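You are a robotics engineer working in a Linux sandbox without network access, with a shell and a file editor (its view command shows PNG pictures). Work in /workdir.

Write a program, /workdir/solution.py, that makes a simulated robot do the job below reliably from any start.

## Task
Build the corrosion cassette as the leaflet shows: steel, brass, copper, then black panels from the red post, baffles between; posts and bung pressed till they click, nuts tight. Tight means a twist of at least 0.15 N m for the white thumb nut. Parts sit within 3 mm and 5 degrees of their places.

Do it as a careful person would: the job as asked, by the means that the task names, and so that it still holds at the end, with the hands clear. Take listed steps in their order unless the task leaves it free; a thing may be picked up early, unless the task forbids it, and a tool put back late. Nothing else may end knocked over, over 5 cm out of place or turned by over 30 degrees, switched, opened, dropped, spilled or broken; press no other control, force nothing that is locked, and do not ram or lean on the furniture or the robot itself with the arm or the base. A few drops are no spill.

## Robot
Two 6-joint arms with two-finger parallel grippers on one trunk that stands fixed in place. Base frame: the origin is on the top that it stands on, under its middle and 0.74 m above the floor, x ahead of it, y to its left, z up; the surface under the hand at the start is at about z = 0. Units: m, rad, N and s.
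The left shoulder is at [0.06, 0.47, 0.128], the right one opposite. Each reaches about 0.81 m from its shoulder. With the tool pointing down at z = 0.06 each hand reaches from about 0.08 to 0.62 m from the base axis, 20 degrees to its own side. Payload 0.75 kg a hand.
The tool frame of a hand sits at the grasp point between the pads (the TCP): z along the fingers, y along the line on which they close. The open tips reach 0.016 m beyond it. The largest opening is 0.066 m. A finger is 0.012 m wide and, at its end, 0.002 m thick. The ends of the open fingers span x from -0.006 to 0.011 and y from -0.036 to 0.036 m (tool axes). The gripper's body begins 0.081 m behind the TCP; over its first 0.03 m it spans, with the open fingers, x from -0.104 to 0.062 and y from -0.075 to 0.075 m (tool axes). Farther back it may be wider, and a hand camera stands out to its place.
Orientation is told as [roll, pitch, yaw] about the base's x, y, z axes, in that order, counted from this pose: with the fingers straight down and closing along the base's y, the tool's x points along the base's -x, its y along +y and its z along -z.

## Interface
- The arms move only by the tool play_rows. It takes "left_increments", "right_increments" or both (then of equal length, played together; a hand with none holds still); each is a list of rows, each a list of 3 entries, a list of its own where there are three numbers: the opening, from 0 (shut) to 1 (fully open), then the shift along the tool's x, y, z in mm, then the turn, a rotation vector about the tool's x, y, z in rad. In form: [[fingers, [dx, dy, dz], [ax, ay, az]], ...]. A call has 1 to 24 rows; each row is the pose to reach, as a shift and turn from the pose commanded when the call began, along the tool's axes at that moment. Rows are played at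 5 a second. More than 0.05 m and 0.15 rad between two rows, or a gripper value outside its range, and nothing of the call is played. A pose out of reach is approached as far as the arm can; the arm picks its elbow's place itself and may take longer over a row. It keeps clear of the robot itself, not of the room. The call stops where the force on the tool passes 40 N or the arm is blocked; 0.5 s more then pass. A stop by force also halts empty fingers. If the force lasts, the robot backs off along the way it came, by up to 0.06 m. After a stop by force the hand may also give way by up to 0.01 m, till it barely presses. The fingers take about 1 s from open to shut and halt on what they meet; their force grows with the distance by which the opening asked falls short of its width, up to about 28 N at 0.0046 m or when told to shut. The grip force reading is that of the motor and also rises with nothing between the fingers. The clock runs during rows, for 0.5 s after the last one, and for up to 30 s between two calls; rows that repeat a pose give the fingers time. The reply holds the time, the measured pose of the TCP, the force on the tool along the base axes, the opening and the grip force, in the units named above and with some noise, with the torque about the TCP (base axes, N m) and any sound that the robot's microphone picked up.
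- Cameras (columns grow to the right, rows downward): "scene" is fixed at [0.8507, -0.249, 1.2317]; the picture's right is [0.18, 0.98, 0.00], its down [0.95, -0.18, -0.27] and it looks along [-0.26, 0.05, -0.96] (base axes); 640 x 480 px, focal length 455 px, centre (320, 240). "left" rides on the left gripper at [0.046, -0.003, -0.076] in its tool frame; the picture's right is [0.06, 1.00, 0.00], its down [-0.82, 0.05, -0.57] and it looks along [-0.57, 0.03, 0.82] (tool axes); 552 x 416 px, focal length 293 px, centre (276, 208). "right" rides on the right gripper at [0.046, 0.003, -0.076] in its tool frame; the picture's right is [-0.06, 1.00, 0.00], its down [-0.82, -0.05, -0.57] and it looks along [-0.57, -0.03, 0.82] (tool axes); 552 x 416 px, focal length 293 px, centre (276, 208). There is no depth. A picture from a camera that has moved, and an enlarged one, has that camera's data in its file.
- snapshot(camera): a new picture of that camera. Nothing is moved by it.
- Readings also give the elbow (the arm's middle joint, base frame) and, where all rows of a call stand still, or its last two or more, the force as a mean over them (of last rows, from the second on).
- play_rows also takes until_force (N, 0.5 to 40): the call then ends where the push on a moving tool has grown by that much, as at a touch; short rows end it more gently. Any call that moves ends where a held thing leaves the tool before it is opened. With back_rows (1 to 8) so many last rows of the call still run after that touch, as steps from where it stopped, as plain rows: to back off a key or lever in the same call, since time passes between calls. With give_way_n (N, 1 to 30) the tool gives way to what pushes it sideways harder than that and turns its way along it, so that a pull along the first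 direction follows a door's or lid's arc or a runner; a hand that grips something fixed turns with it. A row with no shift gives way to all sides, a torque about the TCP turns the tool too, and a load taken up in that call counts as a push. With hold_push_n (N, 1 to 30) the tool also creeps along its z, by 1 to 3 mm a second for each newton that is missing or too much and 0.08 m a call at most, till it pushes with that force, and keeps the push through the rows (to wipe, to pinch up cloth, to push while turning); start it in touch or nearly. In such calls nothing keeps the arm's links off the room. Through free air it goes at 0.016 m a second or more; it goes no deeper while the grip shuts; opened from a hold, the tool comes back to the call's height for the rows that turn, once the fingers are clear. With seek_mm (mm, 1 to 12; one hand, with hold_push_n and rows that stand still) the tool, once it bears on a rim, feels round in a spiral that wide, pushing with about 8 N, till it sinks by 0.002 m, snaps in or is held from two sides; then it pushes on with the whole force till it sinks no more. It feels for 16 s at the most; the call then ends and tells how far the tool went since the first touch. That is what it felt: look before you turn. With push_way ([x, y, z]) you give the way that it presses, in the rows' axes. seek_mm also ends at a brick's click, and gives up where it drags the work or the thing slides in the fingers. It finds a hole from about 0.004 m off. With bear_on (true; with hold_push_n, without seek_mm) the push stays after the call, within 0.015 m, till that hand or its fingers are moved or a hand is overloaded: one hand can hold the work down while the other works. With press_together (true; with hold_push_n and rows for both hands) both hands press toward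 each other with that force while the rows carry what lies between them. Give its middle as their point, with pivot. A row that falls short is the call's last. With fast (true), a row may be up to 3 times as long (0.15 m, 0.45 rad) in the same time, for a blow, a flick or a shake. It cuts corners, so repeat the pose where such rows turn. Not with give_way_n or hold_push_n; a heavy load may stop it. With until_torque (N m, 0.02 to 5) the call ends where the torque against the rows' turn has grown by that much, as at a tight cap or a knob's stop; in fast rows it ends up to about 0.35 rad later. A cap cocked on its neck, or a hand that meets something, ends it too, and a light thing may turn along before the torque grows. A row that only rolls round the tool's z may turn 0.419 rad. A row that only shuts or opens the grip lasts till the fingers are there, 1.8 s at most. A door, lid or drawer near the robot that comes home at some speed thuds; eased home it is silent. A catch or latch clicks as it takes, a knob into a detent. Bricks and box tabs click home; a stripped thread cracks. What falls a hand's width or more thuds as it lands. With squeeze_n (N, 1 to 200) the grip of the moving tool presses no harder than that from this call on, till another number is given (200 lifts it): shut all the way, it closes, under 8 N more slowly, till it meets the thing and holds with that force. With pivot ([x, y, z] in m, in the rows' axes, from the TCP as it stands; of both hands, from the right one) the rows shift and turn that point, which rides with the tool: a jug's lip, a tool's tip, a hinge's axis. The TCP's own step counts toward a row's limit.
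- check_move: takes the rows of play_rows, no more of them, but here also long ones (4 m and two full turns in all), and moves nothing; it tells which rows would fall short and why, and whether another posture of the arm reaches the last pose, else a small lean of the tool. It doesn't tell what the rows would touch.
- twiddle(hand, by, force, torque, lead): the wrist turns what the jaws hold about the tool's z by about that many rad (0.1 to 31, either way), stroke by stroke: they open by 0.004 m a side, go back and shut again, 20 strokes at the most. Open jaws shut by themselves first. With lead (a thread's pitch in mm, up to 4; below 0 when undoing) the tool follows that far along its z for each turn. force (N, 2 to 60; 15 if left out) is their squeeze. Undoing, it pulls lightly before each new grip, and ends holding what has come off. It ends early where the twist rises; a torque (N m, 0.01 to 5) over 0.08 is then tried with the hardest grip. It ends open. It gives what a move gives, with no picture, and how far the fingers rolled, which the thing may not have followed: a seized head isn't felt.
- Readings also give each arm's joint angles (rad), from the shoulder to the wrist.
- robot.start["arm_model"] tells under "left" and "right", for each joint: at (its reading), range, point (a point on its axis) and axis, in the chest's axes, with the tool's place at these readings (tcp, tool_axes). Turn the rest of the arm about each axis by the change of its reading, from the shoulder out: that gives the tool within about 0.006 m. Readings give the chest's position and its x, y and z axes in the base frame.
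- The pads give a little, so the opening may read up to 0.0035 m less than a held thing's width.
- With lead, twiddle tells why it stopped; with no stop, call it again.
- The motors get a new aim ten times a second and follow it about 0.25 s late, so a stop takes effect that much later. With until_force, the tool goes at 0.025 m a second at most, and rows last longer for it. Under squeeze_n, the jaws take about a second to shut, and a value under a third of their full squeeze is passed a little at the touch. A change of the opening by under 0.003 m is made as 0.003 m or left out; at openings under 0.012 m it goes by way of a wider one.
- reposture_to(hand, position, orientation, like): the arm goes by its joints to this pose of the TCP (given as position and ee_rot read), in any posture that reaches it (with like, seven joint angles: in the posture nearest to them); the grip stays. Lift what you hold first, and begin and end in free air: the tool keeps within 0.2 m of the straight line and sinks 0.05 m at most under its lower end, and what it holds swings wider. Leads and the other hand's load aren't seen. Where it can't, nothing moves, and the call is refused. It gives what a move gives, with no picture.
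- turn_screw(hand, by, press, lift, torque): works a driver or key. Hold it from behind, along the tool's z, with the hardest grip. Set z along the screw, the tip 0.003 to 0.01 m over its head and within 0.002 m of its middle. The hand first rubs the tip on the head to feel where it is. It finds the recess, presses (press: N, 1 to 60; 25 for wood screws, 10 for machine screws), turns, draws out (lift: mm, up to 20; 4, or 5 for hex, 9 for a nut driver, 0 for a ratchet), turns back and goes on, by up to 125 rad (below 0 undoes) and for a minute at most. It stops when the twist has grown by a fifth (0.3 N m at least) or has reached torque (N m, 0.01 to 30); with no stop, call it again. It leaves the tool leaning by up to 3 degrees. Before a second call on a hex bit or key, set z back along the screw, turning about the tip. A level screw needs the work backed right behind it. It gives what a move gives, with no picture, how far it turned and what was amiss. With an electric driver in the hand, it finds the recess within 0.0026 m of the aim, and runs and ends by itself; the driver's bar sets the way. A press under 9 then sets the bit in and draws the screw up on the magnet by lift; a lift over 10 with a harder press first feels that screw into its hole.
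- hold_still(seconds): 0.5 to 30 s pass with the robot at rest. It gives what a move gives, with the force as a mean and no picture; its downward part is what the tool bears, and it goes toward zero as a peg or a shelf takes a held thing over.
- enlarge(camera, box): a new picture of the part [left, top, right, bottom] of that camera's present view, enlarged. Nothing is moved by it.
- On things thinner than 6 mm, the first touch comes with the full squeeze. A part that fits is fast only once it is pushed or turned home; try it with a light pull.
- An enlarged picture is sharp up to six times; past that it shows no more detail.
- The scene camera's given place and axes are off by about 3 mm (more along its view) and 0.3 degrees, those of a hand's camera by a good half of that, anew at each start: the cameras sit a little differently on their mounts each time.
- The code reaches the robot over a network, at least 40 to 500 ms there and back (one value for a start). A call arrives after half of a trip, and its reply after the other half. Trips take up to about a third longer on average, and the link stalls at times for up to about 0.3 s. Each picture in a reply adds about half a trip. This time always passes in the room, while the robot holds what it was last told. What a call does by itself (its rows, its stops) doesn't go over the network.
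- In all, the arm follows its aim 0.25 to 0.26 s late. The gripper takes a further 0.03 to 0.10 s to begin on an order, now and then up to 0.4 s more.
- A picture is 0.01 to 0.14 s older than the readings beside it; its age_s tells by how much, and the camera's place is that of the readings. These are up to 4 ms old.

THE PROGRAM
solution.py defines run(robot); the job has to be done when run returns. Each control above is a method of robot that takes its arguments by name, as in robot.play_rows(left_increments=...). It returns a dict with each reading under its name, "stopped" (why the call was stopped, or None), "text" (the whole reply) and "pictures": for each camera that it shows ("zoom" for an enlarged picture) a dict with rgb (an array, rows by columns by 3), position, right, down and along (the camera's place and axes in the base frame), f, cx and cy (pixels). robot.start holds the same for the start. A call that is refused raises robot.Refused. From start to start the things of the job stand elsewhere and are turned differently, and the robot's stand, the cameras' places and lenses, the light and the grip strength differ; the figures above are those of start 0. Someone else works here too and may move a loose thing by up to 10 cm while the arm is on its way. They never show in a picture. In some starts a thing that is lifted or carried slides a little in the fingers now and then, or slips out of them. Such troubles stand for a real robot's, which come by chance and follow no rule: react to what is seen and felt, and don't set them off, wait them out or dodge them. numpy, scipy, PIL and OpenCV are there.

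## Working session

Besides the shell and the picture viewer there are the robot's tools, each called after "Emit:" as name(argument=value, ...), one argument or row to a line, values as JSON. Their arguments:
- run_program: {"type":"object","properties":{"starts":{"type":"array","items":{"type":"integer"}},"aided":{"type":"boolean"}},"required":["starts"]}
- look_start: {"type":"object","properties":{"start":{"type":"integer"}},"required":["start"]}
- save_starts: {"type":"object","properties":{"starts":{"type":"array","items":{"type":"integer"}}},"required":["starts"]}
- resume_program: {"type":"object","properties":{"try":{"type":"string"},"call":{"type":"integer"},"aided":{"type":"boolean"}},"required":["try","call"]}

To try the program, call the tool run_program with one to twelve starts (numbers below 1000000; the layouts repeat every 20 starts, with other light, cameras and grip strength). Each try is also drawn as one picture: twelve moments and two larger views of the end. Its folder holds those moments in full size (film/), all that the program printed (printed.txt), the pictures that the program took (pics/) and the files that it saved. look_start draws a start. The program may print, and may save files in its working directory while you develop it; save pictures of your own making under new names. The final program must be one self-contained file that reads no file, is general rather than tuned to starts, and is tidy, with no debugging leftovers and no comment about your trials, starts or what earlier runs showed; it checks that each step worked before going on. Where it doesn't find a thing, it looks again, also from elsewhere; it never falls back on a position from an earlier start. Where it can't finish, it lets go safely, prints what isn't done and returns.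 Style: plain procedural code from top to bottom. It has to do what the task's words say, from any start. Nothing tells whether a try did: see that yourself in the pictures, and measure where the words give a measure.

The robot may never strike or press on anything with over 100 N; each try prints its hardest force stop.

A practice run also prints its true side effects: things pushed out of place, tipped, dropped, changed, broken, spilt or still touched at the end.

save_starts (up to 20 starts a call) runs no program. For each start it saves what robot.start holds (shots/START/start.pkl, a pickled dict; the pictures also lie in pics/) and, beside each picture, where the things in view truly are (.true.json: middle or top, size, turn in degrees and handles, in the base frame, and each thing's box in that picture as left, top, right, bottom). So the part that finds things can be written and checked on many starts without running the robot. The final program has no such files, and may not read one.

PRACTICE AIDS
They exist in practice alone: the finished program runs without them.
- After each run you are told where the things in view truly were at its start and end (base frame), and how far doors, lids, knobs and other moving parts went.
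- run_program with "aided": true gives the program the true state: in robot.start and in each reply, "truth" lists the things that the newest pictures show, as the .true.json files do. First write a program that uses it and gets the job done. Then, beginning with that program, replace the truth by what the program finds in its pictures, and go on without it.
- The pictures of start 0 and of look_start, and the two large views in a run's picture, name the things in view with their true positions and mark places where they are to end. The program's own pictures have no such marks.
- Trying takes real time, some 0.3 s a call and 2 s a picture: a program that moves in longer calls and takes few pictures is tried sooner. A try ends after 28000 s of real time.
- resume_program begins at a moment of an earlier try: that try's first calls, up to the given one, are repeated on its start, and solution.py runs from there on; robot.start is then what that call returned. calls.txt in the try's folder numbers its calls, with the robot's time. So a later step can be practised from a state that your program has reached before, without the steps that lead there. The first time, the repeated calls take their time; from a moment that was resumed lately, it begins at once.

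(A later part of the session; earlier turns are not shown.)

```bash
cd /workdir/dev; cat p5z_kinds.py p9a_plan.py p9c_nuts.py
```

```text
# ---------------------------------------------------------------- how each kind of part can lie and be held

def grips_at(sites, closings, width, tilts, way=-Z, beyond=8, cost=0.0):
    """Tool frames in a part's frame: pads on a site, closing along a line, tilted about that line."""
    out = []
    for site in sites:
        for y in closings:
            for tilt in tilts:
                z = turn(y, tilt) @ way
                G = frame(np.c_[np.cross(y, z), y, z], np.array(site) * MM) @ shift(-3, 0, beyond - 16)
                out.append((G, width * MM, cost + (min(abs(tilt), 180 - abs(tilt)) / 60) ** 2))
    return out


def rim_grips(sites, closings, width, way):
    """Grips with the very fingertips on two edges of a plate, for when it lies on its face."""
    return grips_at(sites, closings, width, range(-60, 61, 20), way, 1.5, width / 6)


def kind_of(form, symmetry, rolls, depth, crown, grips, drop=0, steady=0, clicks=False, flips=()):
    """A kind of part. It may lie in any of the rolls and can be set down in the first few, as many as are steady.

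    It goes into its place by depth, may be let go short of that by drop, and can be pushed on at its crown."""
    points = skin(form, 7)
    grips = [g for g in grips if gap_to(GRIPPER, apply(inv(g[0]), points)).min() > 6 * MM]
    frames, widths, costs = (np.array(column) for column in zip(*grips))
    low, high = points.min(0), points.max(0)
    hull = np.r_[form["corners"][ConvexHull(form["corners"]).vertices], points[RANDOM.permutation(len(points))[:40]]]
    alike = np.array([np.eye(3)] + [turn(Z, a) @ turn(Y, b) for a in (0, 180) for b in flips])
    return dict(form=form, skin=points, hull=hull, middle=(low + high) / 2, size=(high - low).max() / 2,
                alike=frame(alike, (low + high) / 2) @ frame(p=-(low + high) / 2),
                turns=frame(about(Z, np.arange(symmetry) * 2 * np.pi / symmetry)),
                rests=np.array([frame(turn(axis, degrees)) for axis, degrees in rolls]),
                depth=depth * MM, crown=shift(*crown), drop=drop * MM, steady=steady, clicks=clicks,
                grips=frames, widths=widths, costs=costs)


TILTS = range(-60, 61, 15)
STEEP = range(-90, 91, 15)
UPRIGHT, ON_SIDE, ON_OTHER_SIDE, ON_HEAD = ((X, degrees) for degrees in (0, 90, -90, 180))
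KINDS = dict(
    bung=kind_of(BUNG, 24, (ON_SIDE, ON_HEAD, UPRIGHT), 9, (0, 0, 16),
                 grips_at([(0, 0, 9)], [Y], 18, range(-150, 151, 15), beyond=4)
                 + grips_at([(0, 0, 9)], [Y], 18, range(-150, 151, 15), beyond=2, cost=1.5)
                 + grips_at([(0, 0, 3.5)], [Z, -Z], 25, [0], X, 2.5, 3), steady=2, clicks=True),
    rail=kind_of(RAIL, 1, (UPRIGHT, ON_SIDE, ON_OTHER_SIDE, ON_HEAD), 14, (10, 0, 22), [
        grip for x, cost in ((10, 0), (30, 2)) for sites in [[(-x, 0, 13), (x, 0, 13)]] for grip in
        grips_at(sites, [Y, -Y], 14, [*TILTS, 150, 180, -150], cost=cost)
        + [g for way in (Y, -Y) for g in grips_at(np.subtract(sites, [0, 0, 2]), [Z, -Z], 22, (-30, 0, 30), way, 4, cost + 2)]]),
    panel=kind_of(PANEL, 2, ((Y, 90),), 14, (0, 0, 60), grips_at([(0, 0, 50)], [X], 3, TILTS)
                  + grips_at([(0, -13, 50), (0, 13, 50)], [X], 3, STEEP, cost=0.3)
                  + grips_at([(0, 18, 30), (0, 18, 10)], [X], 3, range(-150, -29, 30), cost=4)
                  + rim_grips([(0, 0, z) for z in (10, 30, 50)], [Y], 50, X)
                  + rim_grips([(0, y, 30) for y in (-15, 0, 15)], [Z], 60, X), flips=(0, 180)),
    post=kind_of(POST, 4, (ON_SIDE, UPRIGHT), 13, (0, 0, 69), [
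        grip for z, cost in ((58, 0), (40, 0.5), (22, 1)) for grip in
        grips_at([(0, 0, z)], [turn(Z, a) @ Y for a in (0, 30, 60)], 18, range(-120, 121, 15), beyond=7, cost=cost)], clicks=True),
    keeper=kind_of(KEEPER, 2, (UPRIGHT, ON_SIDE), 26, (0, 0, 12), [
        grip for x, cost in ((0, 0), (15, 0.7), (30, 2.5)) for sites in [[(-x, 0, 7.5), (x, 0, 7.5)]] for grip in
        grips_at(sites, [Y], 20, TILTS, beyond=6.5, cost=cost)
        + [g for way in (Y, -Y) for g in grips_at(np.subtract(sites, [0, 0, 1.5]), [Z], 12, (-30, 0, 30), way, 6, cost + 2)]], drop=4, flips=(0, 180)),
    nut=kind_of(NUT, 24, (UPRIGHT, ON_HEAD, ON_SIDE), 6.5, (0, 0, 21),
                grips_at([(0, 0, 14.5)], [Y], 27.4, range(-180, 180, 15), beyond=6), steady=3),
    tag=kind_of(TAG, 1, (ON_SIDE, ON_OTHER_SIDE), 14, (0, 0, 42),
                grips_at([(x, 0, 35) for x in (-12, 0, 12)], [Y, -Y], 3, STEEP, beyond=6)
                + grips_at([(x, 0, 38) for x in (-16.5, -5.5, 5.5, 16.5)], [Y, -Y], 3, np.linspace(-86, 86, 24), beyond=3.5, cost=1)
                + grips_at([(0, 0, 35)], [X, -X], 40, (-15, 0, 15), beyond=6, cost=0.5)
                + [grip for way in (Y, -Y) for closings, width in (([X, -X], 40), ([Z, -Z], 42))
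                   for grip in rim_grips([(0, 0, 21)], closings, width, way)], drop=7, flips=(0, 90, 180, 270)))


# ---------------------------------------------------------------- planning: which hand, which grip, and what lies between

STANDOFF = shift(0, 0, -45)
GAPE, SLACK = 13 * MM, 6 * MM
HANDOVER, STAGING = 3.0, 4.0


def crowding(room):
    return np.where(room < -1.5 * MM, np.inf, np.interp(room / MM, [-1.5, 0, 2, 4, 7, 12], [10, 5, 2.5, 1.2, 0.4, 0]))


def tool_costs(hand, tools, openings, wake=True):
    """What it costs to work at tool frames, with the fingers open so wide, coming from behind and leaving upward.

    At a price, the gripper's body makes do with less room than it needs."""
    q = joints_to(hand, tools)
    costs, openings = strain(q), np.broadcast_to(openings, q.shape[:-1])
    good = np.isfinite(costs)
    for near in (moved(tools[good], 0.04 * Z), tools[good] @ STANDOFF):
        costs[good] += 0.3 * strain(joints_to(hand, near))
    flat = costs.reshape(-1)
    for opening in np.unique(openings):
        points, needs = hand_points(opening, wake)
        chosen = np.flatnonzero(np.isfinite(costs) & (openings == opening))
        for some in np.array_split(chosen, len(chosen) // 500 + 1):
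            room = room_at(apply(tools.reshape(-1, 4, 4)[some], points)) - needs
            room = np.maximum(room, room / (1 + 0.26 * needs / MM)).min(-1, initial=1)
            flat[some] += crowding(room) + crowding(0.7 * link_room(link_points(hand, q.reshape(-1, 6)[some])))
    return costs


def spot_costs(hand, kind, spots, grips, openings, wake=True):
    """The same for a part at each spot, turned in each of its like ways and held in each grip."""
    return tool_costs(hand, spots[:, None, None] @ kind["turns"][:, None] @ grips, openings, wake)


def pair_costs(kind, grips, widths):
    """What it costs the other hand to take over from each of the grips, by each like turn and grip of its own."""
    pairs = inv(grips)[:, None, None] @ kind["turns"][:, None] @ kind["grips"]
    apart = np.degrees(np.arccos(pairs[..., 2, 2].clip(-1, 1)))
    costs = np.where((apart > 44) & (apart < 151), np.abs(apart - 90) / 60 + 8 * (kind["size"] < 0.02), np.inf)
    for width in np.unique(kind["widths"]):
        points, needs = (column[::2] for column in hand_points(width + GAPE))
        for k, own in enumerate(widths):
            chosen = np.isfinite(costs[k]) & (kind["widths"] == width)
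            taker = apply(pairs[k][chosen], points)
            folded = np.abs(taker[..., 1:2]) * Y + taker * [1, 0, 1]
            gaps = [gap_to(GRIPPER, taker) - 6 * MM] + [gap_to(FINGERS[1], folded - o / 2 * Y) for o in (own, own + GAPE)]
            costs[k][chosen] += crowding((np.min(gaps, 0) - needs).min(-1, initial=1) - 2 * MM)
    return costs + HANDOVER


def free_spots(kind):
    """Flat, empty places that both arms come near, with the part set down on them in each steady way."""
    points = np.array([(x, y, 0) for x in np.arange(0.24, 0.66, 0.01) for y in np.arange(-0.4, 0.4, 0.01)])
    relief = relief_at(points)
    around = relief_at(points[:, None] + ring_points(0.026, 0))[..., 0]
    points[:, 2] = relief[:, 0] * MM
    flat = (relief[:, REACHES == 28][:, 0] <= relief[:, 0] + 1) & (around.min(1) >= relief[:, 0] - 1) & (relief[:, 0] < 22)
    far = np.max([np.linalg.norm(points - ARM[hand]["shoulder"], axis=1) for hand in HANDS], 0)
    chosen = []
    for k in np.argsort(far + 0.0004 * (relief[:, -3:] - relief[:, :1]).mean(1)):
        if flat[k] and len(chosen) < 10 and all(np.linalg.norm(points[k] - other) > 0.055 for other in chosen):
            chosen.append(points[k])
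    poses = [frame(turn(Z, yaw)) @ pose for pose in kind["rests"][:kind["steady"]]
             for yaw in (range(0, 360, 20) if abs(pose[2, 2]) < 0.5 else [0])]
    poses = [moved(T, -apply(T, kind["middle"]) * [1, 1, 0] - apply(T, kind["hull"])[:, 2].min() * Z) for T in poses]
    return np.array([moved(T, point) for point in chosen for T in poses]).reshape(-1, 4, 4)


def prospects(name, goal, handing, staging):
    """For each hand and grip, the least that is left to pay until the part is in its place."""
    kind = NODES[name]["kind"]
    goal = moved(where("base") @ goal, kind["drop"] * Z)
    left = {hand: spot_costs(hand, kind, goal[None], kind["grips"], kind["widths"] + SLACK, False).min((0, 1)) + kind["costs"]
            for hand in HANDS}
    spots = free_spots(kind) if staging and kind["steady"] else np.zeros((0, 4, 4))
    at_spots = {hand: spot_costs(hand, kind, spots, kind["grips"], kind["widths"] + GAPE).min(1) for hand in HANDS}
    if handing and "pairs" not in kind:
        kind["pairs"] = pair_costs(kind, kind["grips"], kind["widths"]).min(1)
    for _ in range(3):
        from_spots = np.min([(at_spots[hand] + left[hand]).min(1) for hand in HANDS], 0) + STAGING
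        for hand in HANDS:
            onward = (at_spots[hand] + from_spots[:, None]).min(0, initial=np.inf)
            if handing:
                onward = np.minimum(onward, (kind["pairs"] + left[OTHER[hand]]).min(1))
            left[hand] = np.minimum(left[hand], onward + kind["costs"])
    return dict(left=left, goal=goal, spots=spots, from_spots=from_spots)


def least(costs):
    """The least of the costs and where it stands."""
    if not costs.size:
        return np.inf, None
    return costs.min(), np.unravel_index(costs.argmin(), costs.shape)


def best_take(name, plan, askew):
    """The cost, hand, grip, width and skew with which to take up a part. Met askew, a bar tips square to the pads."""
    kind, options = NODES[name]["kind"], []
    for degrees in (0, -12, 12, -22, 22) if askew and kind["size"] > 0.1 else [0]:
        skew = shift(0, 0, 10) @ frame(turn(X, degrees)) @ shift(0, 0, -10 - abs(degrees) / 7)
        for hand in HANDS:
            costs = spot_costs(hand, kind, where(name)[None], kind["grips"] @ skew, kind["widths"] + GAPE)[0] + plan["left"][hand]
            cost, (t, g) = least(costs + RANDOM.uniform(0, 0.01 + NODES[name].get("misses", 0), costs.shape))
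            options.append((cost + abs(degrees) / 5, hand, kind["turns"][t] @ kind["grips"][g], kind["widths"][g], skew))
    return min(options, key=lambda option: option[0])


def best_next(name, plan, handing):
    """The cost of going on with a held part, what to do with it next, and where or with which grip."""
    node = NODES[name]
    kind, hand, grip, width = node["kind"], node["parent"], inv(node["T"])[None], node["width"]
    cost, (_, t, _) = least(spot_costs(hand, kind, plan["goal"][None], grip, width + SLACK, False))
    options = [(cost, "insert", kind["turns"][t])]
    cost, at = least(spot_costs(hand, kind, plan["spots"], grip, width + GAPE)[..., 0] + plan["from_spots"][:, None])
    if at:
        options.append((cost, "set down", plan["spots"][at[0]] @ kind["turns"][at[1]]))
    if handing:
        costs = pair_costs(kind, grip, [width])[0] + plan["left"][OTHER[hand]]
        order = [np.unravel_index(k, costs.shape) for k in np.argsort(costs, None)[:6] if np.isfinite(costs.flat[k])]
        options.append((costs.min(), "hand over", [(kind["turns"][t] @ kind["grips"][g], kind["widths"][g]) for t, g in order]))
    return min(options, key=lambda option: option[0])


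def meeting(name, grip):
    """Joint angles for the hand that holds a part, at which the other hand can take it in this grip."""
    giver, count = NODES[name]["parent"], 6000
    taker, pair = OTHER[giver], NODES[name]["T"] @ grip
    places = RANDOM.uniform([0.3, -0.25, 0.1], [0.58, 0.25, 0.3], (count, 3))
    tools = frame(Rotation.from_quat(RANDOM.normal(size=(count, 4))).as_matrix(), places)
    q = {giver: joints_to(giver, tools), taker: joints_to(taker, tools @ pair)}
    costs = strain(q[giver]) + strain(q[taker]) + 0.3 * strain(joints_to(taker, tools @ pair @ STANDOFF))
    costs += 0.3 * strain(joints_to(giver, tools @ STANDOFF)) + 12 * places[:, 2] + 0.01 * relief_at(places)[:, -4]
    costs += 0.3 * (np.abs(q[giver][:, 3]) + np.abs(q[taker][:, 3]))
    for k in np.argsort(costs)[:150]:
        links = {hand: link_points(hand, q[hand][k]) for hand in HANDS}
        bodies = {giver: apply(tools[k], load_points(giver)[0]), taker: apply(tools[k] @ pair, hand_points(0.03)[0])}
        apart = min(cKDTree(links[hand]).query(np.r_[links[OTHER[hand]], bodies[OTHER[hand]]])[0].min() for hand in HANDS)
        room = min(min(room_at(bodies[hand]).min(), link_room(links[hand])) for hand in HANDS)
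        if np.isfinite(costs[k]) and apart > 0.1 and room > 0.027:
            return q[giver][k]
    return None


# ---------------------------------------------------------------- running the nuts down

PITCH, THREAD, TIGHT = 1.25 * MM, 7 * MM, 0.22


def best_stroke(stud):
    """The hand, the grip and the first and last heading of the best long clockwise stroke round a stud."""
    kind, headings, options = KINDS["nut"], np.arange(720, -1, -10), []
    for hand in HANDS:
        for grip, cost in zip(kind["grips"][kind["grips"][:, 2, 2] < -0.45], kind["costs"][kind["grips"][:, 2, 2] < -0.45]):
            tools = stud @ frame(about(Z, np.radians(headings))) @ grip
            costs = tool_costs(hand, tools, 0.04)
            smooth = np.abs(np.diff(joints_to(hand, tools), axis=0)).max(1) < 0.45
            options += [(costs[a:b + 1].max() + 2 * cost + 30 / (b - a), hand, grip, headings[a], headings[b])
                        for a in range(36) for b in range(a + 3, a + 19) if smooth[a:b].all()]
    cost, *stroke = min(options, key=lambda option: option[0])
    if not np.isfinite(cost):
        raise Trouble("no hand can turn the nut")
    return stroke


def round_nut(name, grip, heading, sink=0.0):
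    return frame(where("base")[:3, :3] @ turn(Z, heading), where(name)[:3, 3] - sink * Z) @ grip


def sweep(hand, name, grip, first, last, sink=0.0, **options):
    """Carry a hand round the axis of a nut, from one heading to another."""
    count = int(abs(last - first) / 7.5) + 1
    shares = np.minimum(np.arange(1, count + 3) / count, 1)
    tools = np.array([round_nut(name, grip, first + s * (last - first), s * sink) for s in shares])
    return play(hand, joints_to(hand, tools), **options)


def twist_taken(hand, name, grip, heading, squeeze):
    """The twist that a nut takes in a few small turns, less what the same turns read with open fingers."""
    readings = []
    for opening in (0.04, 0):
        settle(hand, round_nut(name, grip, heading), tries=3)
        set_fingers(hand, opening, squeeze)
        readings.append([])
        for done in range(0, 20, 4):
            sweep(hand, name, grip, heading - done, heading - done - 4, free=False)
            readings[-1].append(LINK["reply"][hand + "_wrist_torque"][2])
            if not opening and readings[1][-1] - np.median(readings[0]) > TIGHT + 0.06:
                break
    set_fingers(hand, 0.04)
    return max(readings[1]) - np.median(readings[0])


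def screw_down(name, seat):
    """Turn a nut down its stud, stroke by stroke, till it takes the twist that is asked for.

    If it binds while it still stands high, it is cocked, and a stroke back frees it."""
    set_node(name, moved(seat, offset_of(name, seat)[0][2] * Z), doubt([0.3, 0.3, 1.5], 0.5), "base")
    map_room([name])
    hand, grip, first, last = best_stroke(where("base") @ moved(seat, 2 * MM * Z))
    map_room()
    rest(OTHER[hand])
    ARM[hand]["opening"] = 0.04
    travel(hand, joints_to(hand, round_nut(name, grip, first) @ STANDOFF))
    resisted, tests, turned = False, 0, 0
    while turned < 2.2 * THREAD / PITCH * 360 and tests < 10:
        after_contact("base")
        loosen(name, doubt([0.05, 0.05, 0.4], 0.1))
        if look(hand, ["base", "keeper", name], apply(where(name), patch((-45, 45), (-45, 45), (0, 21))))[-1] is False:
            raise Trouble(f"the {name} is not on its stud")
        height = offset_of(name, seat)[0][2]
        start, end = (last, first) if resisted and height > 4 * MM else (first, last)
        if start == first and (resisted or height < -1 * MM):
            if twist_taken(hand, name, grip, first, min(24 + 2 * tests, 30)) > TIGHT:
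                return back_off(hand)
            tests += resisted
        if start == last:
            sweep(hand, name, grip, first, last)
        settle(hand, round_nut(name, grip, start), 0.9 * MM, 4)
        set_fingers(hand, 0, 24)
        sink = PITCH * (start - end) / 360 + 0.5 * MM * (height > 5 * MM)
        stopped = sweep(hand, name, grip, start, end, sink, free=False, until_torque=TIGHT * (1 if start == first else 2))
        resisted = bool(stopped) and start == first
        set_fingers(hand, 0.04)
        reached = first + 20 - (20 - heading((inv(round_nut(name, np.eye(4), first)) @ where(hand) @ inv(grip))[:3, 0])) % 360
        NODES[name]["T"] = moved(NODES[name]["T"], -min(max(height, 0), PITCH * (start - reached) / 360) * Z)
        turned += max(start - reached, 30)
        sweep(hand, name, grip, reached, first)
    back_off(hand)
    raise Trouble(f"the {name} does not come tight")
```

```bash
cd /workdir/dev; cat p4_state.py p5_rows.py
```

```text
# ---------------------------------------------------------------- the arms

HANDS = ("left", "right")
OTHER = {"left": "right", "right": "left"}
SIDE = {"left": 1, "right": -1}
UPPER, FORE, TOOL, CRANK = 0.3059, 0.300, 0.1997, 0.1963
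LOWEST = np.array([-2.6, -1.2, 0.33, -2.8, 0.3, -2.93])
HIGHEST = np.array([2.6, 1.36, 2.7, 2.8, 2.1, 2.93])
ARM = {}
LINK = {}


def about(axis, angles):
    c, s = np.cos(angles)[..., None, None], np.sin(angles)[..., None, None]
    return c * np.eye(3) + s * np.cross(np.eye(3), axis) + (1 - c) * np.outer(axis, axis)


def chain(hand, q):
    """For joint angles q (waist, shoulder, elbow, forearm, wrist, roll): tool frame, elbow, wrist and axes."""
    q = np.asarray(q, float)
    waist = about(Z, q[..., 0])
    upper = waist @ about(Y, q[..., 1])
    fore = upper @ about(Y, q[..., 2]) @ about(Z, q[..., 3])
    tool = fore @ about(Y, q[..., 4]) @ about(Z, q[..., 5])
    elbow = ARM[hand]["shoulder"] + UPPER * upper[..., 2]
    wrist = elbow + FORE * fore[..., 2]
    axes = (waist[..., 2], waist[..., 1], waist[..., 1], fore[..., 2], fore[..., 1], tool[..., 2])
    return frame(tool, wrist + TOOL * tool[..., 2]), elbow, wrist, axes


def tool_at(hand, q):
    return chain(hand, q)[0]


def joint_motions(hand, q):
    """The motion of the tool for a unit turn of each joint."""
    _, elbow, wrist, axes = chain(hand, q)
    points = 2 * [ARM[hand]["shoulder"]] + [elbow] + 3 * [wrist]
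    return np.array([np.r_[np.cross(p, a), a] for p, a in zip(points, axes)]).T


def joints_for(hand, T):
    """Joint angles for one tool frame or a stack of them; out of reach, the elbow comes out straight."""
    w = T[..., :3, 3] - TOOL * T[..., :3, 2] - ARM[hand]["shoulder"]
    waist = np.arctan2(w[..., 1], w[..., 0])
    bend = np.arccos(np.clip(((w ** 2).sum(-1) - UPPER ** 2 - FORE ** 2) / (2 * UPPER * FORE), -1, 1))
    lean = np.arctan2(np.hypot(w[..., 0], w[..., 1]), w[..., 2])
    lean = lean - np.arctan2(FORE * np.sin(bend), UPPER + FORE * np.cos(bend))
    M = about(Y, -lean - bend) @ about(Z, -waist) @ T[..., :3, :3]
    return np.stack([waist, lean, bend, np.arctan2(M[..., 1, 2], M[..., 0, 2]), np.arccos(np.clip(M[..., 2, 2], -1, 1)),
                     np.arctan2(M[..., 2, 1], -M[..., 2, 0])], -1)


def leeway(q):
    """How far the nearest joint is from the end of its useful range."""
    return np.minimum(q - LOWEST, HIGHEST - q).min(-1)


def take_readings(reply):
    """Keep a reply, and the joint angles that agree best with its joint and pose readings."""
    LINK["reply"] = reply
    for hand in HANDS:
        r, sign = reply[hand + "_joint angles"], -SIDE[hand]
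        q = np.array([sign * r[0], r[1] + CRANK, r[3] - CRANK, sign * r[4], r[5], sign * r[6]])
        read = frame(Rotation.from_euler("xyz", reply[hand + "_ee_rot"]).as_matrix() @ DOWN, reply[hand + "_position"])
        T, weights = tool_at(hand, q), np.array([10, 10, 10, 1, 1, 1])
        J = weights[:, None] * (adjoint(inv(T)) @ joint_motions(hand, q))
        q = q + np.linalg.solve(J.T @ J + np.eye(6), J.T @ (weights * step_of(inv(T) @ read)))
        ARM[hand].update(q=q, read=read, width=reply[hand + "_width"])


# ---------------------------------------------------------------- belief: one Kalman filter over all frames

NODES = {}
BELIEF = dict(P=np.zeros((0, 0)))


def doubt(millimetres, degrees):
    return np.diag(np.r_[np.ones(3) * millimetres * MM, np.radians(np.ones(3) * degrees)] ** 2)


def upright_doubt(T, millimetres, degrees):
    """A doubt that is given along the room's axes, as a step in the axes of T."""
    back = np.kron(np.eye(2), T[:3, :3].T)
    return back @ doubt(np.array(millimetres), np.array(degrees)) @ back.T


FLEX = doubt(1.0, 0.3)


def set_node(name, T, spread, parent=None, **more):
    """Begin anew with a frame of which nothing else is known."""
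    if name not in NODES:
        size = len(BELIEF["P"])
        BELIEF["P"] = np.pad(BELIEF["P"], (0, 6))
        NODES[name] = dict(at=slice(size, size + 6))
    node, P = NODES[name], BELIEF["P"]
    node.update(T=T, parent=parent, **more)
    P[node["at"]], P[:, node["at"]] = 0, 0
    P[node["at"], node["at"]] = spread


def loosen(name, spread):
    BELIEF["P"][NODES[name]["at"], NODES[name]["at"]] += spread


def joints(hand):
    """The joint angles as they truly are."""
    return ARM[hand]["q"] + NODES[hand + " joints"]["offsets"]


def where(name):
    if name is None:
        return np.eye(4)
    node = NODES[name]
    return (tool_at(name, joints(name)) if name in HANDS else where(node["parent"])) @ node["T"]


def sway(name):
    """How a frame moves in the room with each entry of the belief."""
    if name is None:
        return np.zeros((6, len(BELIEF["P"])))
    J = sway(NODES[name]["parent"])
    J[:, NODES[name]["at"]] += adjoint(where(name))
    if name in HANDS:
        J[:, NODES[name + " joints"]["at"]] += joint_motions(name, joints(name))
    return J


def sway_against(name, other):
    return adjoint(inv(where(name))) @ (sway(name) - sway(other))


def spread_against(name, other):
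    H = sway_against(name, other)
    return H @ BELIEF["P"] @ H.T


def learn(H, information, pull):
    """Take in a measurement of H times the belief, given by its information matrix and vector."""
    P = BELIEF["P"]
    gain = P @ H.T @ np.linalg.inv(np.eye(len(H)) + information @ H @ P @ H.T)
    change = gain @ pull
    P = P - gain @ information @ H @ P
    BELIEF["P"] = (P + P.T) / 2
    for node in NODES.values():
        if "offsets" in node:
            node["offsets"] = node["offsets"] + change[node["at"]]
        else:
            node["T"] = node["T"] @ frame_of(change[node["at"]])


def assume(name, other, T, spread):
    """Take in that a frame stands at T against another, within the given spread."""
    information = np.linalg.inv(spread)
    learn(sway_against(name, other), information, information @ step_of(inv(where(name)) @ where(other) @ T))


def attach(name, parent):
    """From now on a frame rides with another one (or with the room)."""
    node, H, P = NODES[name], sway_against(name, parent), BELIEF["P"]
    node.update(T=inv(where(parent)) @ where(name), parent=parent)
    P[node["at"]] = H @ P
    P[:, node["at"]] = P @ H.T


def forget_flex(hand, before):
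    """What the arm bends beyond its joint offsets holds only near one posture."""
    step = step_of(inv(before) @ ARM[hand]["read"])
    keep = np.exp(-(np.linalg.norm(step[:3]) / 0.5 + np.linalg.norm(step[3:]) / 2.0))
    node, P = NODES[hand], BELIEF["P"]
    node["T"] = frame_of(keep * step_of(node["T"]))
    P[node["at"]] *= keep
    P[:, node["at"]] *= keep
    loosen(hand, (1 - keep ** 2) * FLEX)


def call(control, **arguments):
    reply = getattr(LINK["robot"], control)(**arguments)
    LINK["clicks"] += any(sound in str(reply.get("heard")) for sound in ("snap", "click"))
    if "left_position" in reply:
        before = {hand: ARM[hand]["read"] for hand in HANDS}
        take_readings(reply)
        for hand in HANDS:
            forget_flex(hand, before[hand])
    return reply


def begin(robot):
    start = robot.start
    LINK.update({"robot": robot, "first pictures": start["pictures"], "clicks": 0})
    NODES.clear()
    BELIEF["P"] = np.zeros((0, 0))
    for hand in HANDS:
        ARM[hand] = dict(shoulder=np.add(start["arm_model"][hand]["point"][1], start["chest position"]),
                         opening=FULL_OPENING, holds=None)
    take_readings(start)
    set_node("scene lens", camera_frame(start["pictures"]["scene"]), doubt([3, 3, 5], 0.3))
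    for hand in HANDS:
        begin_drive(hand)
        set_node(hand + " joints", None, np.diag(np.radians([1.2, 0.6, 0.6, 3, 3, 3]) ** 2), offsets=np.zeros(6))
        set_node(hand, np.eye(4), FLEX)
        ARM[hand]["mount"] = inv(ARM[hand]["read"]) @ camera_frame(start["pictures"][hand])
        set_node(hand + " lens", ARM[hand]["mount"], doubt(1.7, 0.25), hand)


# ---------------------------------------------------------------- moving along given joint angles

FULL_OPENING = 0.066
POSTURE_SAG = np.array([1.5, 4, 4, 2, 3, 2]) * 1e-3
STIFFNESS = np.array([60, 240, 280, 38, 100, 12])
AIM_NOISE = doubt(0.55, 0.13)


class Trouble(Exception):
    """A step did not work out as planned."""


def begin_drive(hand):
    """The aim leads each joint by a sag under its load, a friction band and a part that depends on the posture."""
    arm = ARM[hand]
    arm["lag"] = np.r_[0, -2.7, -2, -10, 0, 0, 2, 6.5, 7, 2, 2.5, 3, np.zeros(6)] * 1e-3
    spread = np.r_[np.zeros(6), 0.1, 0.6, 0.8, 6, 8, 8, 0.7, 1.5, 2, 0.7, 0.8, 0.8] * 1e-3
    arm["lag spread"] = np.diag(np.r_[spread, POSTURE_SAG] ** 2)
    lose_aim(hand)


def lose_aim(hand):
    arm = ARM[hand]
    arm["lead"] = np.zeros(6)
    arm["aim"] = tool_at(hand, arm["q"] + lag_terms(hand, arm["q"], arm["lead"]) @ arm["lag"])
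    arm["lag spread"][:6], arm["lag spread"][:, :6] = 0, 0
    arm["lag spread"][:6, :6] = adjoint(arm["aim"]) @ doubt(5, 0.6) @ adjoint(arm["aim"]).T


def lag_terms(hand, q, lead):
    T, elbow, wrist, _ = chain(hand, q)
    J, load = joint_motions(hand, q), np.zeros(6)
    for weight, point, count in ((6, (ARM[hand]["shoulder"] + 2 * elbow) / 3, 2), (9, (elbow + wrist) / 2, 3),
                                 (8, apply(T, [-0.01, 0, -0.125]), 6)):
        load[:count] -= weight * J[:, :count].T @ np.r_[Z, np.cross(point, Z)]
    return np.c_[np.diag(load), np.diag(lead * (1 + 0.14 * abs(load[1]) * np.eye(6)[1])), np.eye(6)]


def learn_lag(hand, began, free):
    """After a move: where each joint stands in its friction band and, in free air, what its lag really is."""
    arm = ARM[hand]
    q, P = arm["q"], arm["lag spread"]
    keep = np.exp(-np.linalg.norm(q - began) / 1.2) * 0.99
    arm["lag"][12:] *= keep
    P[18:] *= keep
    P[:, 18:] *= keep
    P[18:, 18:] += np.diag((1 - keep ** 2) * POSTURE_SAG ** 2)
    lag = joints_for(hand, arm["aim"]) - q
    sag = lag_terms(hand, q, np.zeros(6)) @ arm["lag"]
    band = lag_terms(hand, q, np.ones(6)) @ arm["lag"] - sag
    slid = (np.abs(q - began) > 0.003) & ((q - began) * arm["lead"] > 0)
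    arm["lead"] = np.where(slid, np.sign(q - began), np.clip((lag - sag) / band, -1, 1))
    if free and q[2] > 0.25:
        back = np.linalg.inv(joint_motions(hand, q))
        H = np.c_[-back, lag_terms(hand, q, arm["lead"])]
        noise = back @ adjoint(arm["aim"])
        noise = noise @ AIM_NOISE @ noise.T + np.diag(np.where(np.abs(arm["lead"]) < 1, 1.0, 0.2) ** 2 * band ** 2)
        gain = P @ H.T @ np.linalg.inv(H @ P @ H.T + noise)
        change = gain @ (lag - H[:, 6:] @ arm["lag"])
        arm["aim"] = frame_of(change[:6]) @ arm["aim"]
        arm["lag"] += change[6:]
        arm["lag"][6:12] = np.maximum(arm["lag"][6:12], 1e-3)
        P -= gain @ H @ P


def grips_well(hand, width):
    return max(width - 5 * MM, 0.4 * MM) < ARM[hand]["width"] < width + 3 * MM


def check_grips():
    """A hand whose fingers have come closer than its part is wide has lost it."""
    for hand, arm in ARM.items():
        if arm["holds"] and arm["width"] < max(0.4 * MM, 0.7 * NODES[arm["holds"]]["width"] - 3 * MM):
            name, arm["holds"] = arm["holds"], None
            attach(name, None)
            NODES[name]["known"] = False
            raise Trouble(f"the {name} has slipped out of the {hand} hand")


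def play(hand, path, free=True, **options):
    """Play one row for each set of true joint angles, aiming past sag and friction. Tells why it stopped, if it did."""
    arm = ARM[hand]
    goals = list(np.array(path) - NODES[hand + " joints"]["offsets"])
    while goals:
        at, began, aim, rows = arm["q"], arm["q"], arm["aim"], []
        while goals and len(rows) < 24:
            moving = np.abs(goals[0] - at) > 0.5e-3
            arm["lead"] = np.where(moving, np.sign(goals[0] - at), arm["lead"] * bool(rows))
            at = np.where(moving, goals[0], at)
            way = step_of(inv(aim) @ tool_at(hand, at + lag_terms(hand, at, arm["lead"]) @ arm["lag"]))
            length = max(np.linalg.norm(way[:3]) / 0.047, np.linalg.norm(way[3:]) / 0.14)
            aim = aim @ frame_of(way / np.ceil(max(length, 1)))
            goals = goals[int(length <= 1):]
            step = step_of(inv(arm["aim"]) @ aim)
            rows.append([arm["opening"] / FULL_OPENING, (step[:3] / MM).tolist(), step[3:].tolist()])
        stopped = call("play_rows", **{hand + "_increments": rows}, **options)["stopped"]
        if stopped:
            lose_aim(hand)
        else:
            arm["aim"] = aim
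            learn_lag(hand, began, free and not goals)
        check_grips()
        if stopped:
            return stopped
    return None


def joints_to(hand, T):
    """The true joint angles that bring the true tool to T."""
    return joints_for(hand, T @ inv(NODES[hand]["T"]))


def in_rows(hand, corners, pace=1.0):
    """Joint angles for rows along straight joint-space lines through the corners, eased at both ends."""
    fine = np.concatenate([np.linspace(a, b, 60, endpoint=False) for a, b in zip(corners, corners[1:])] + [corners[-1:]])
    tools = tool_at(hand, fine)
    shifts = np.linalg.norm(np.diff(tools[:, :3, 3], axis=0), axis=1) / 0.03
    turns = np.linalg.norm(rotvec(np.swapaxes(tools[:-1, :3, :3], 1, 2) @ tools[1:, :3, :3]), axis=1) / 0.1
    effort = np.r_[0, np.cumsum(np.maximum(np.maximum(shifts, turns), np.abs(np.diff(fine, axis=0)).max(1) / 0.14))] / pace
    count = int(np.ceil(effort[-1])) + 2
    steps = np.minimum(1, np.minimum(np.arange(1, count + 1) / 2.5, np.arange(count - 1, -1, -1) / 3) + 0.02)
    marks = np.cumsum(steps) / steps.sum() * effort[-1]
    return np.stack([np.interp(marks, effort, column) for column in fine.T], 1)


def line_to(hand, T, step=0.01):
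    """Joint angles for rows along a straight line from where the tool is, with a row of rest at the end."""
    here = where(hand)
    way = step_of(inv(here) @ T)
    count = int(max(np.linalg.norm(way[:3]) / step, np.linalg.norm(way[3:]) / 0.08)) + 1
    return joints_to(hand, np.array([between(here, T, min(1, (k + 1) / count)) for k in range(count + 1)]))


def miss_of(hand, T):
    step = step_of(inv(where(hand)) @ T)
    return max(np.linalg.norm(step[:3]), 0.08 * np.linalg.norm(step[3:]))


def settle(hand, T, within=1.0 * MM, tries=6):
    """Go straight to T in free air and correct until the readings agree."""
    for _ in range(tries):
        if miss_of(hand, T) < within or play(hand, line_to(hand, T)):
            break
    return miss_of(hand, T)


def lean_for(hand, point, force, torque=np.zeros(3)):
    """By how much each soft joint must be aimed past its place to bear on a point with a force and a torque."""
    return joint_motions(hand, joints(hand)).T @ np.r_[force, torque + np.cross(point, force)] / STIFFNESS


def set_fingers(hand, opening, squeeze=200):
    ARM[hand]["opening"] = float(np.clip(opening, 0, FULL_OPENING))
    row = [ARM[hand]["opening"] / FULL_OPENING, [0, 0, 0], [0, 0, 0]]
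    return call("play_rows", **{hand + "_increments": [row] * 3}, squeeze_n=squeeze)
```

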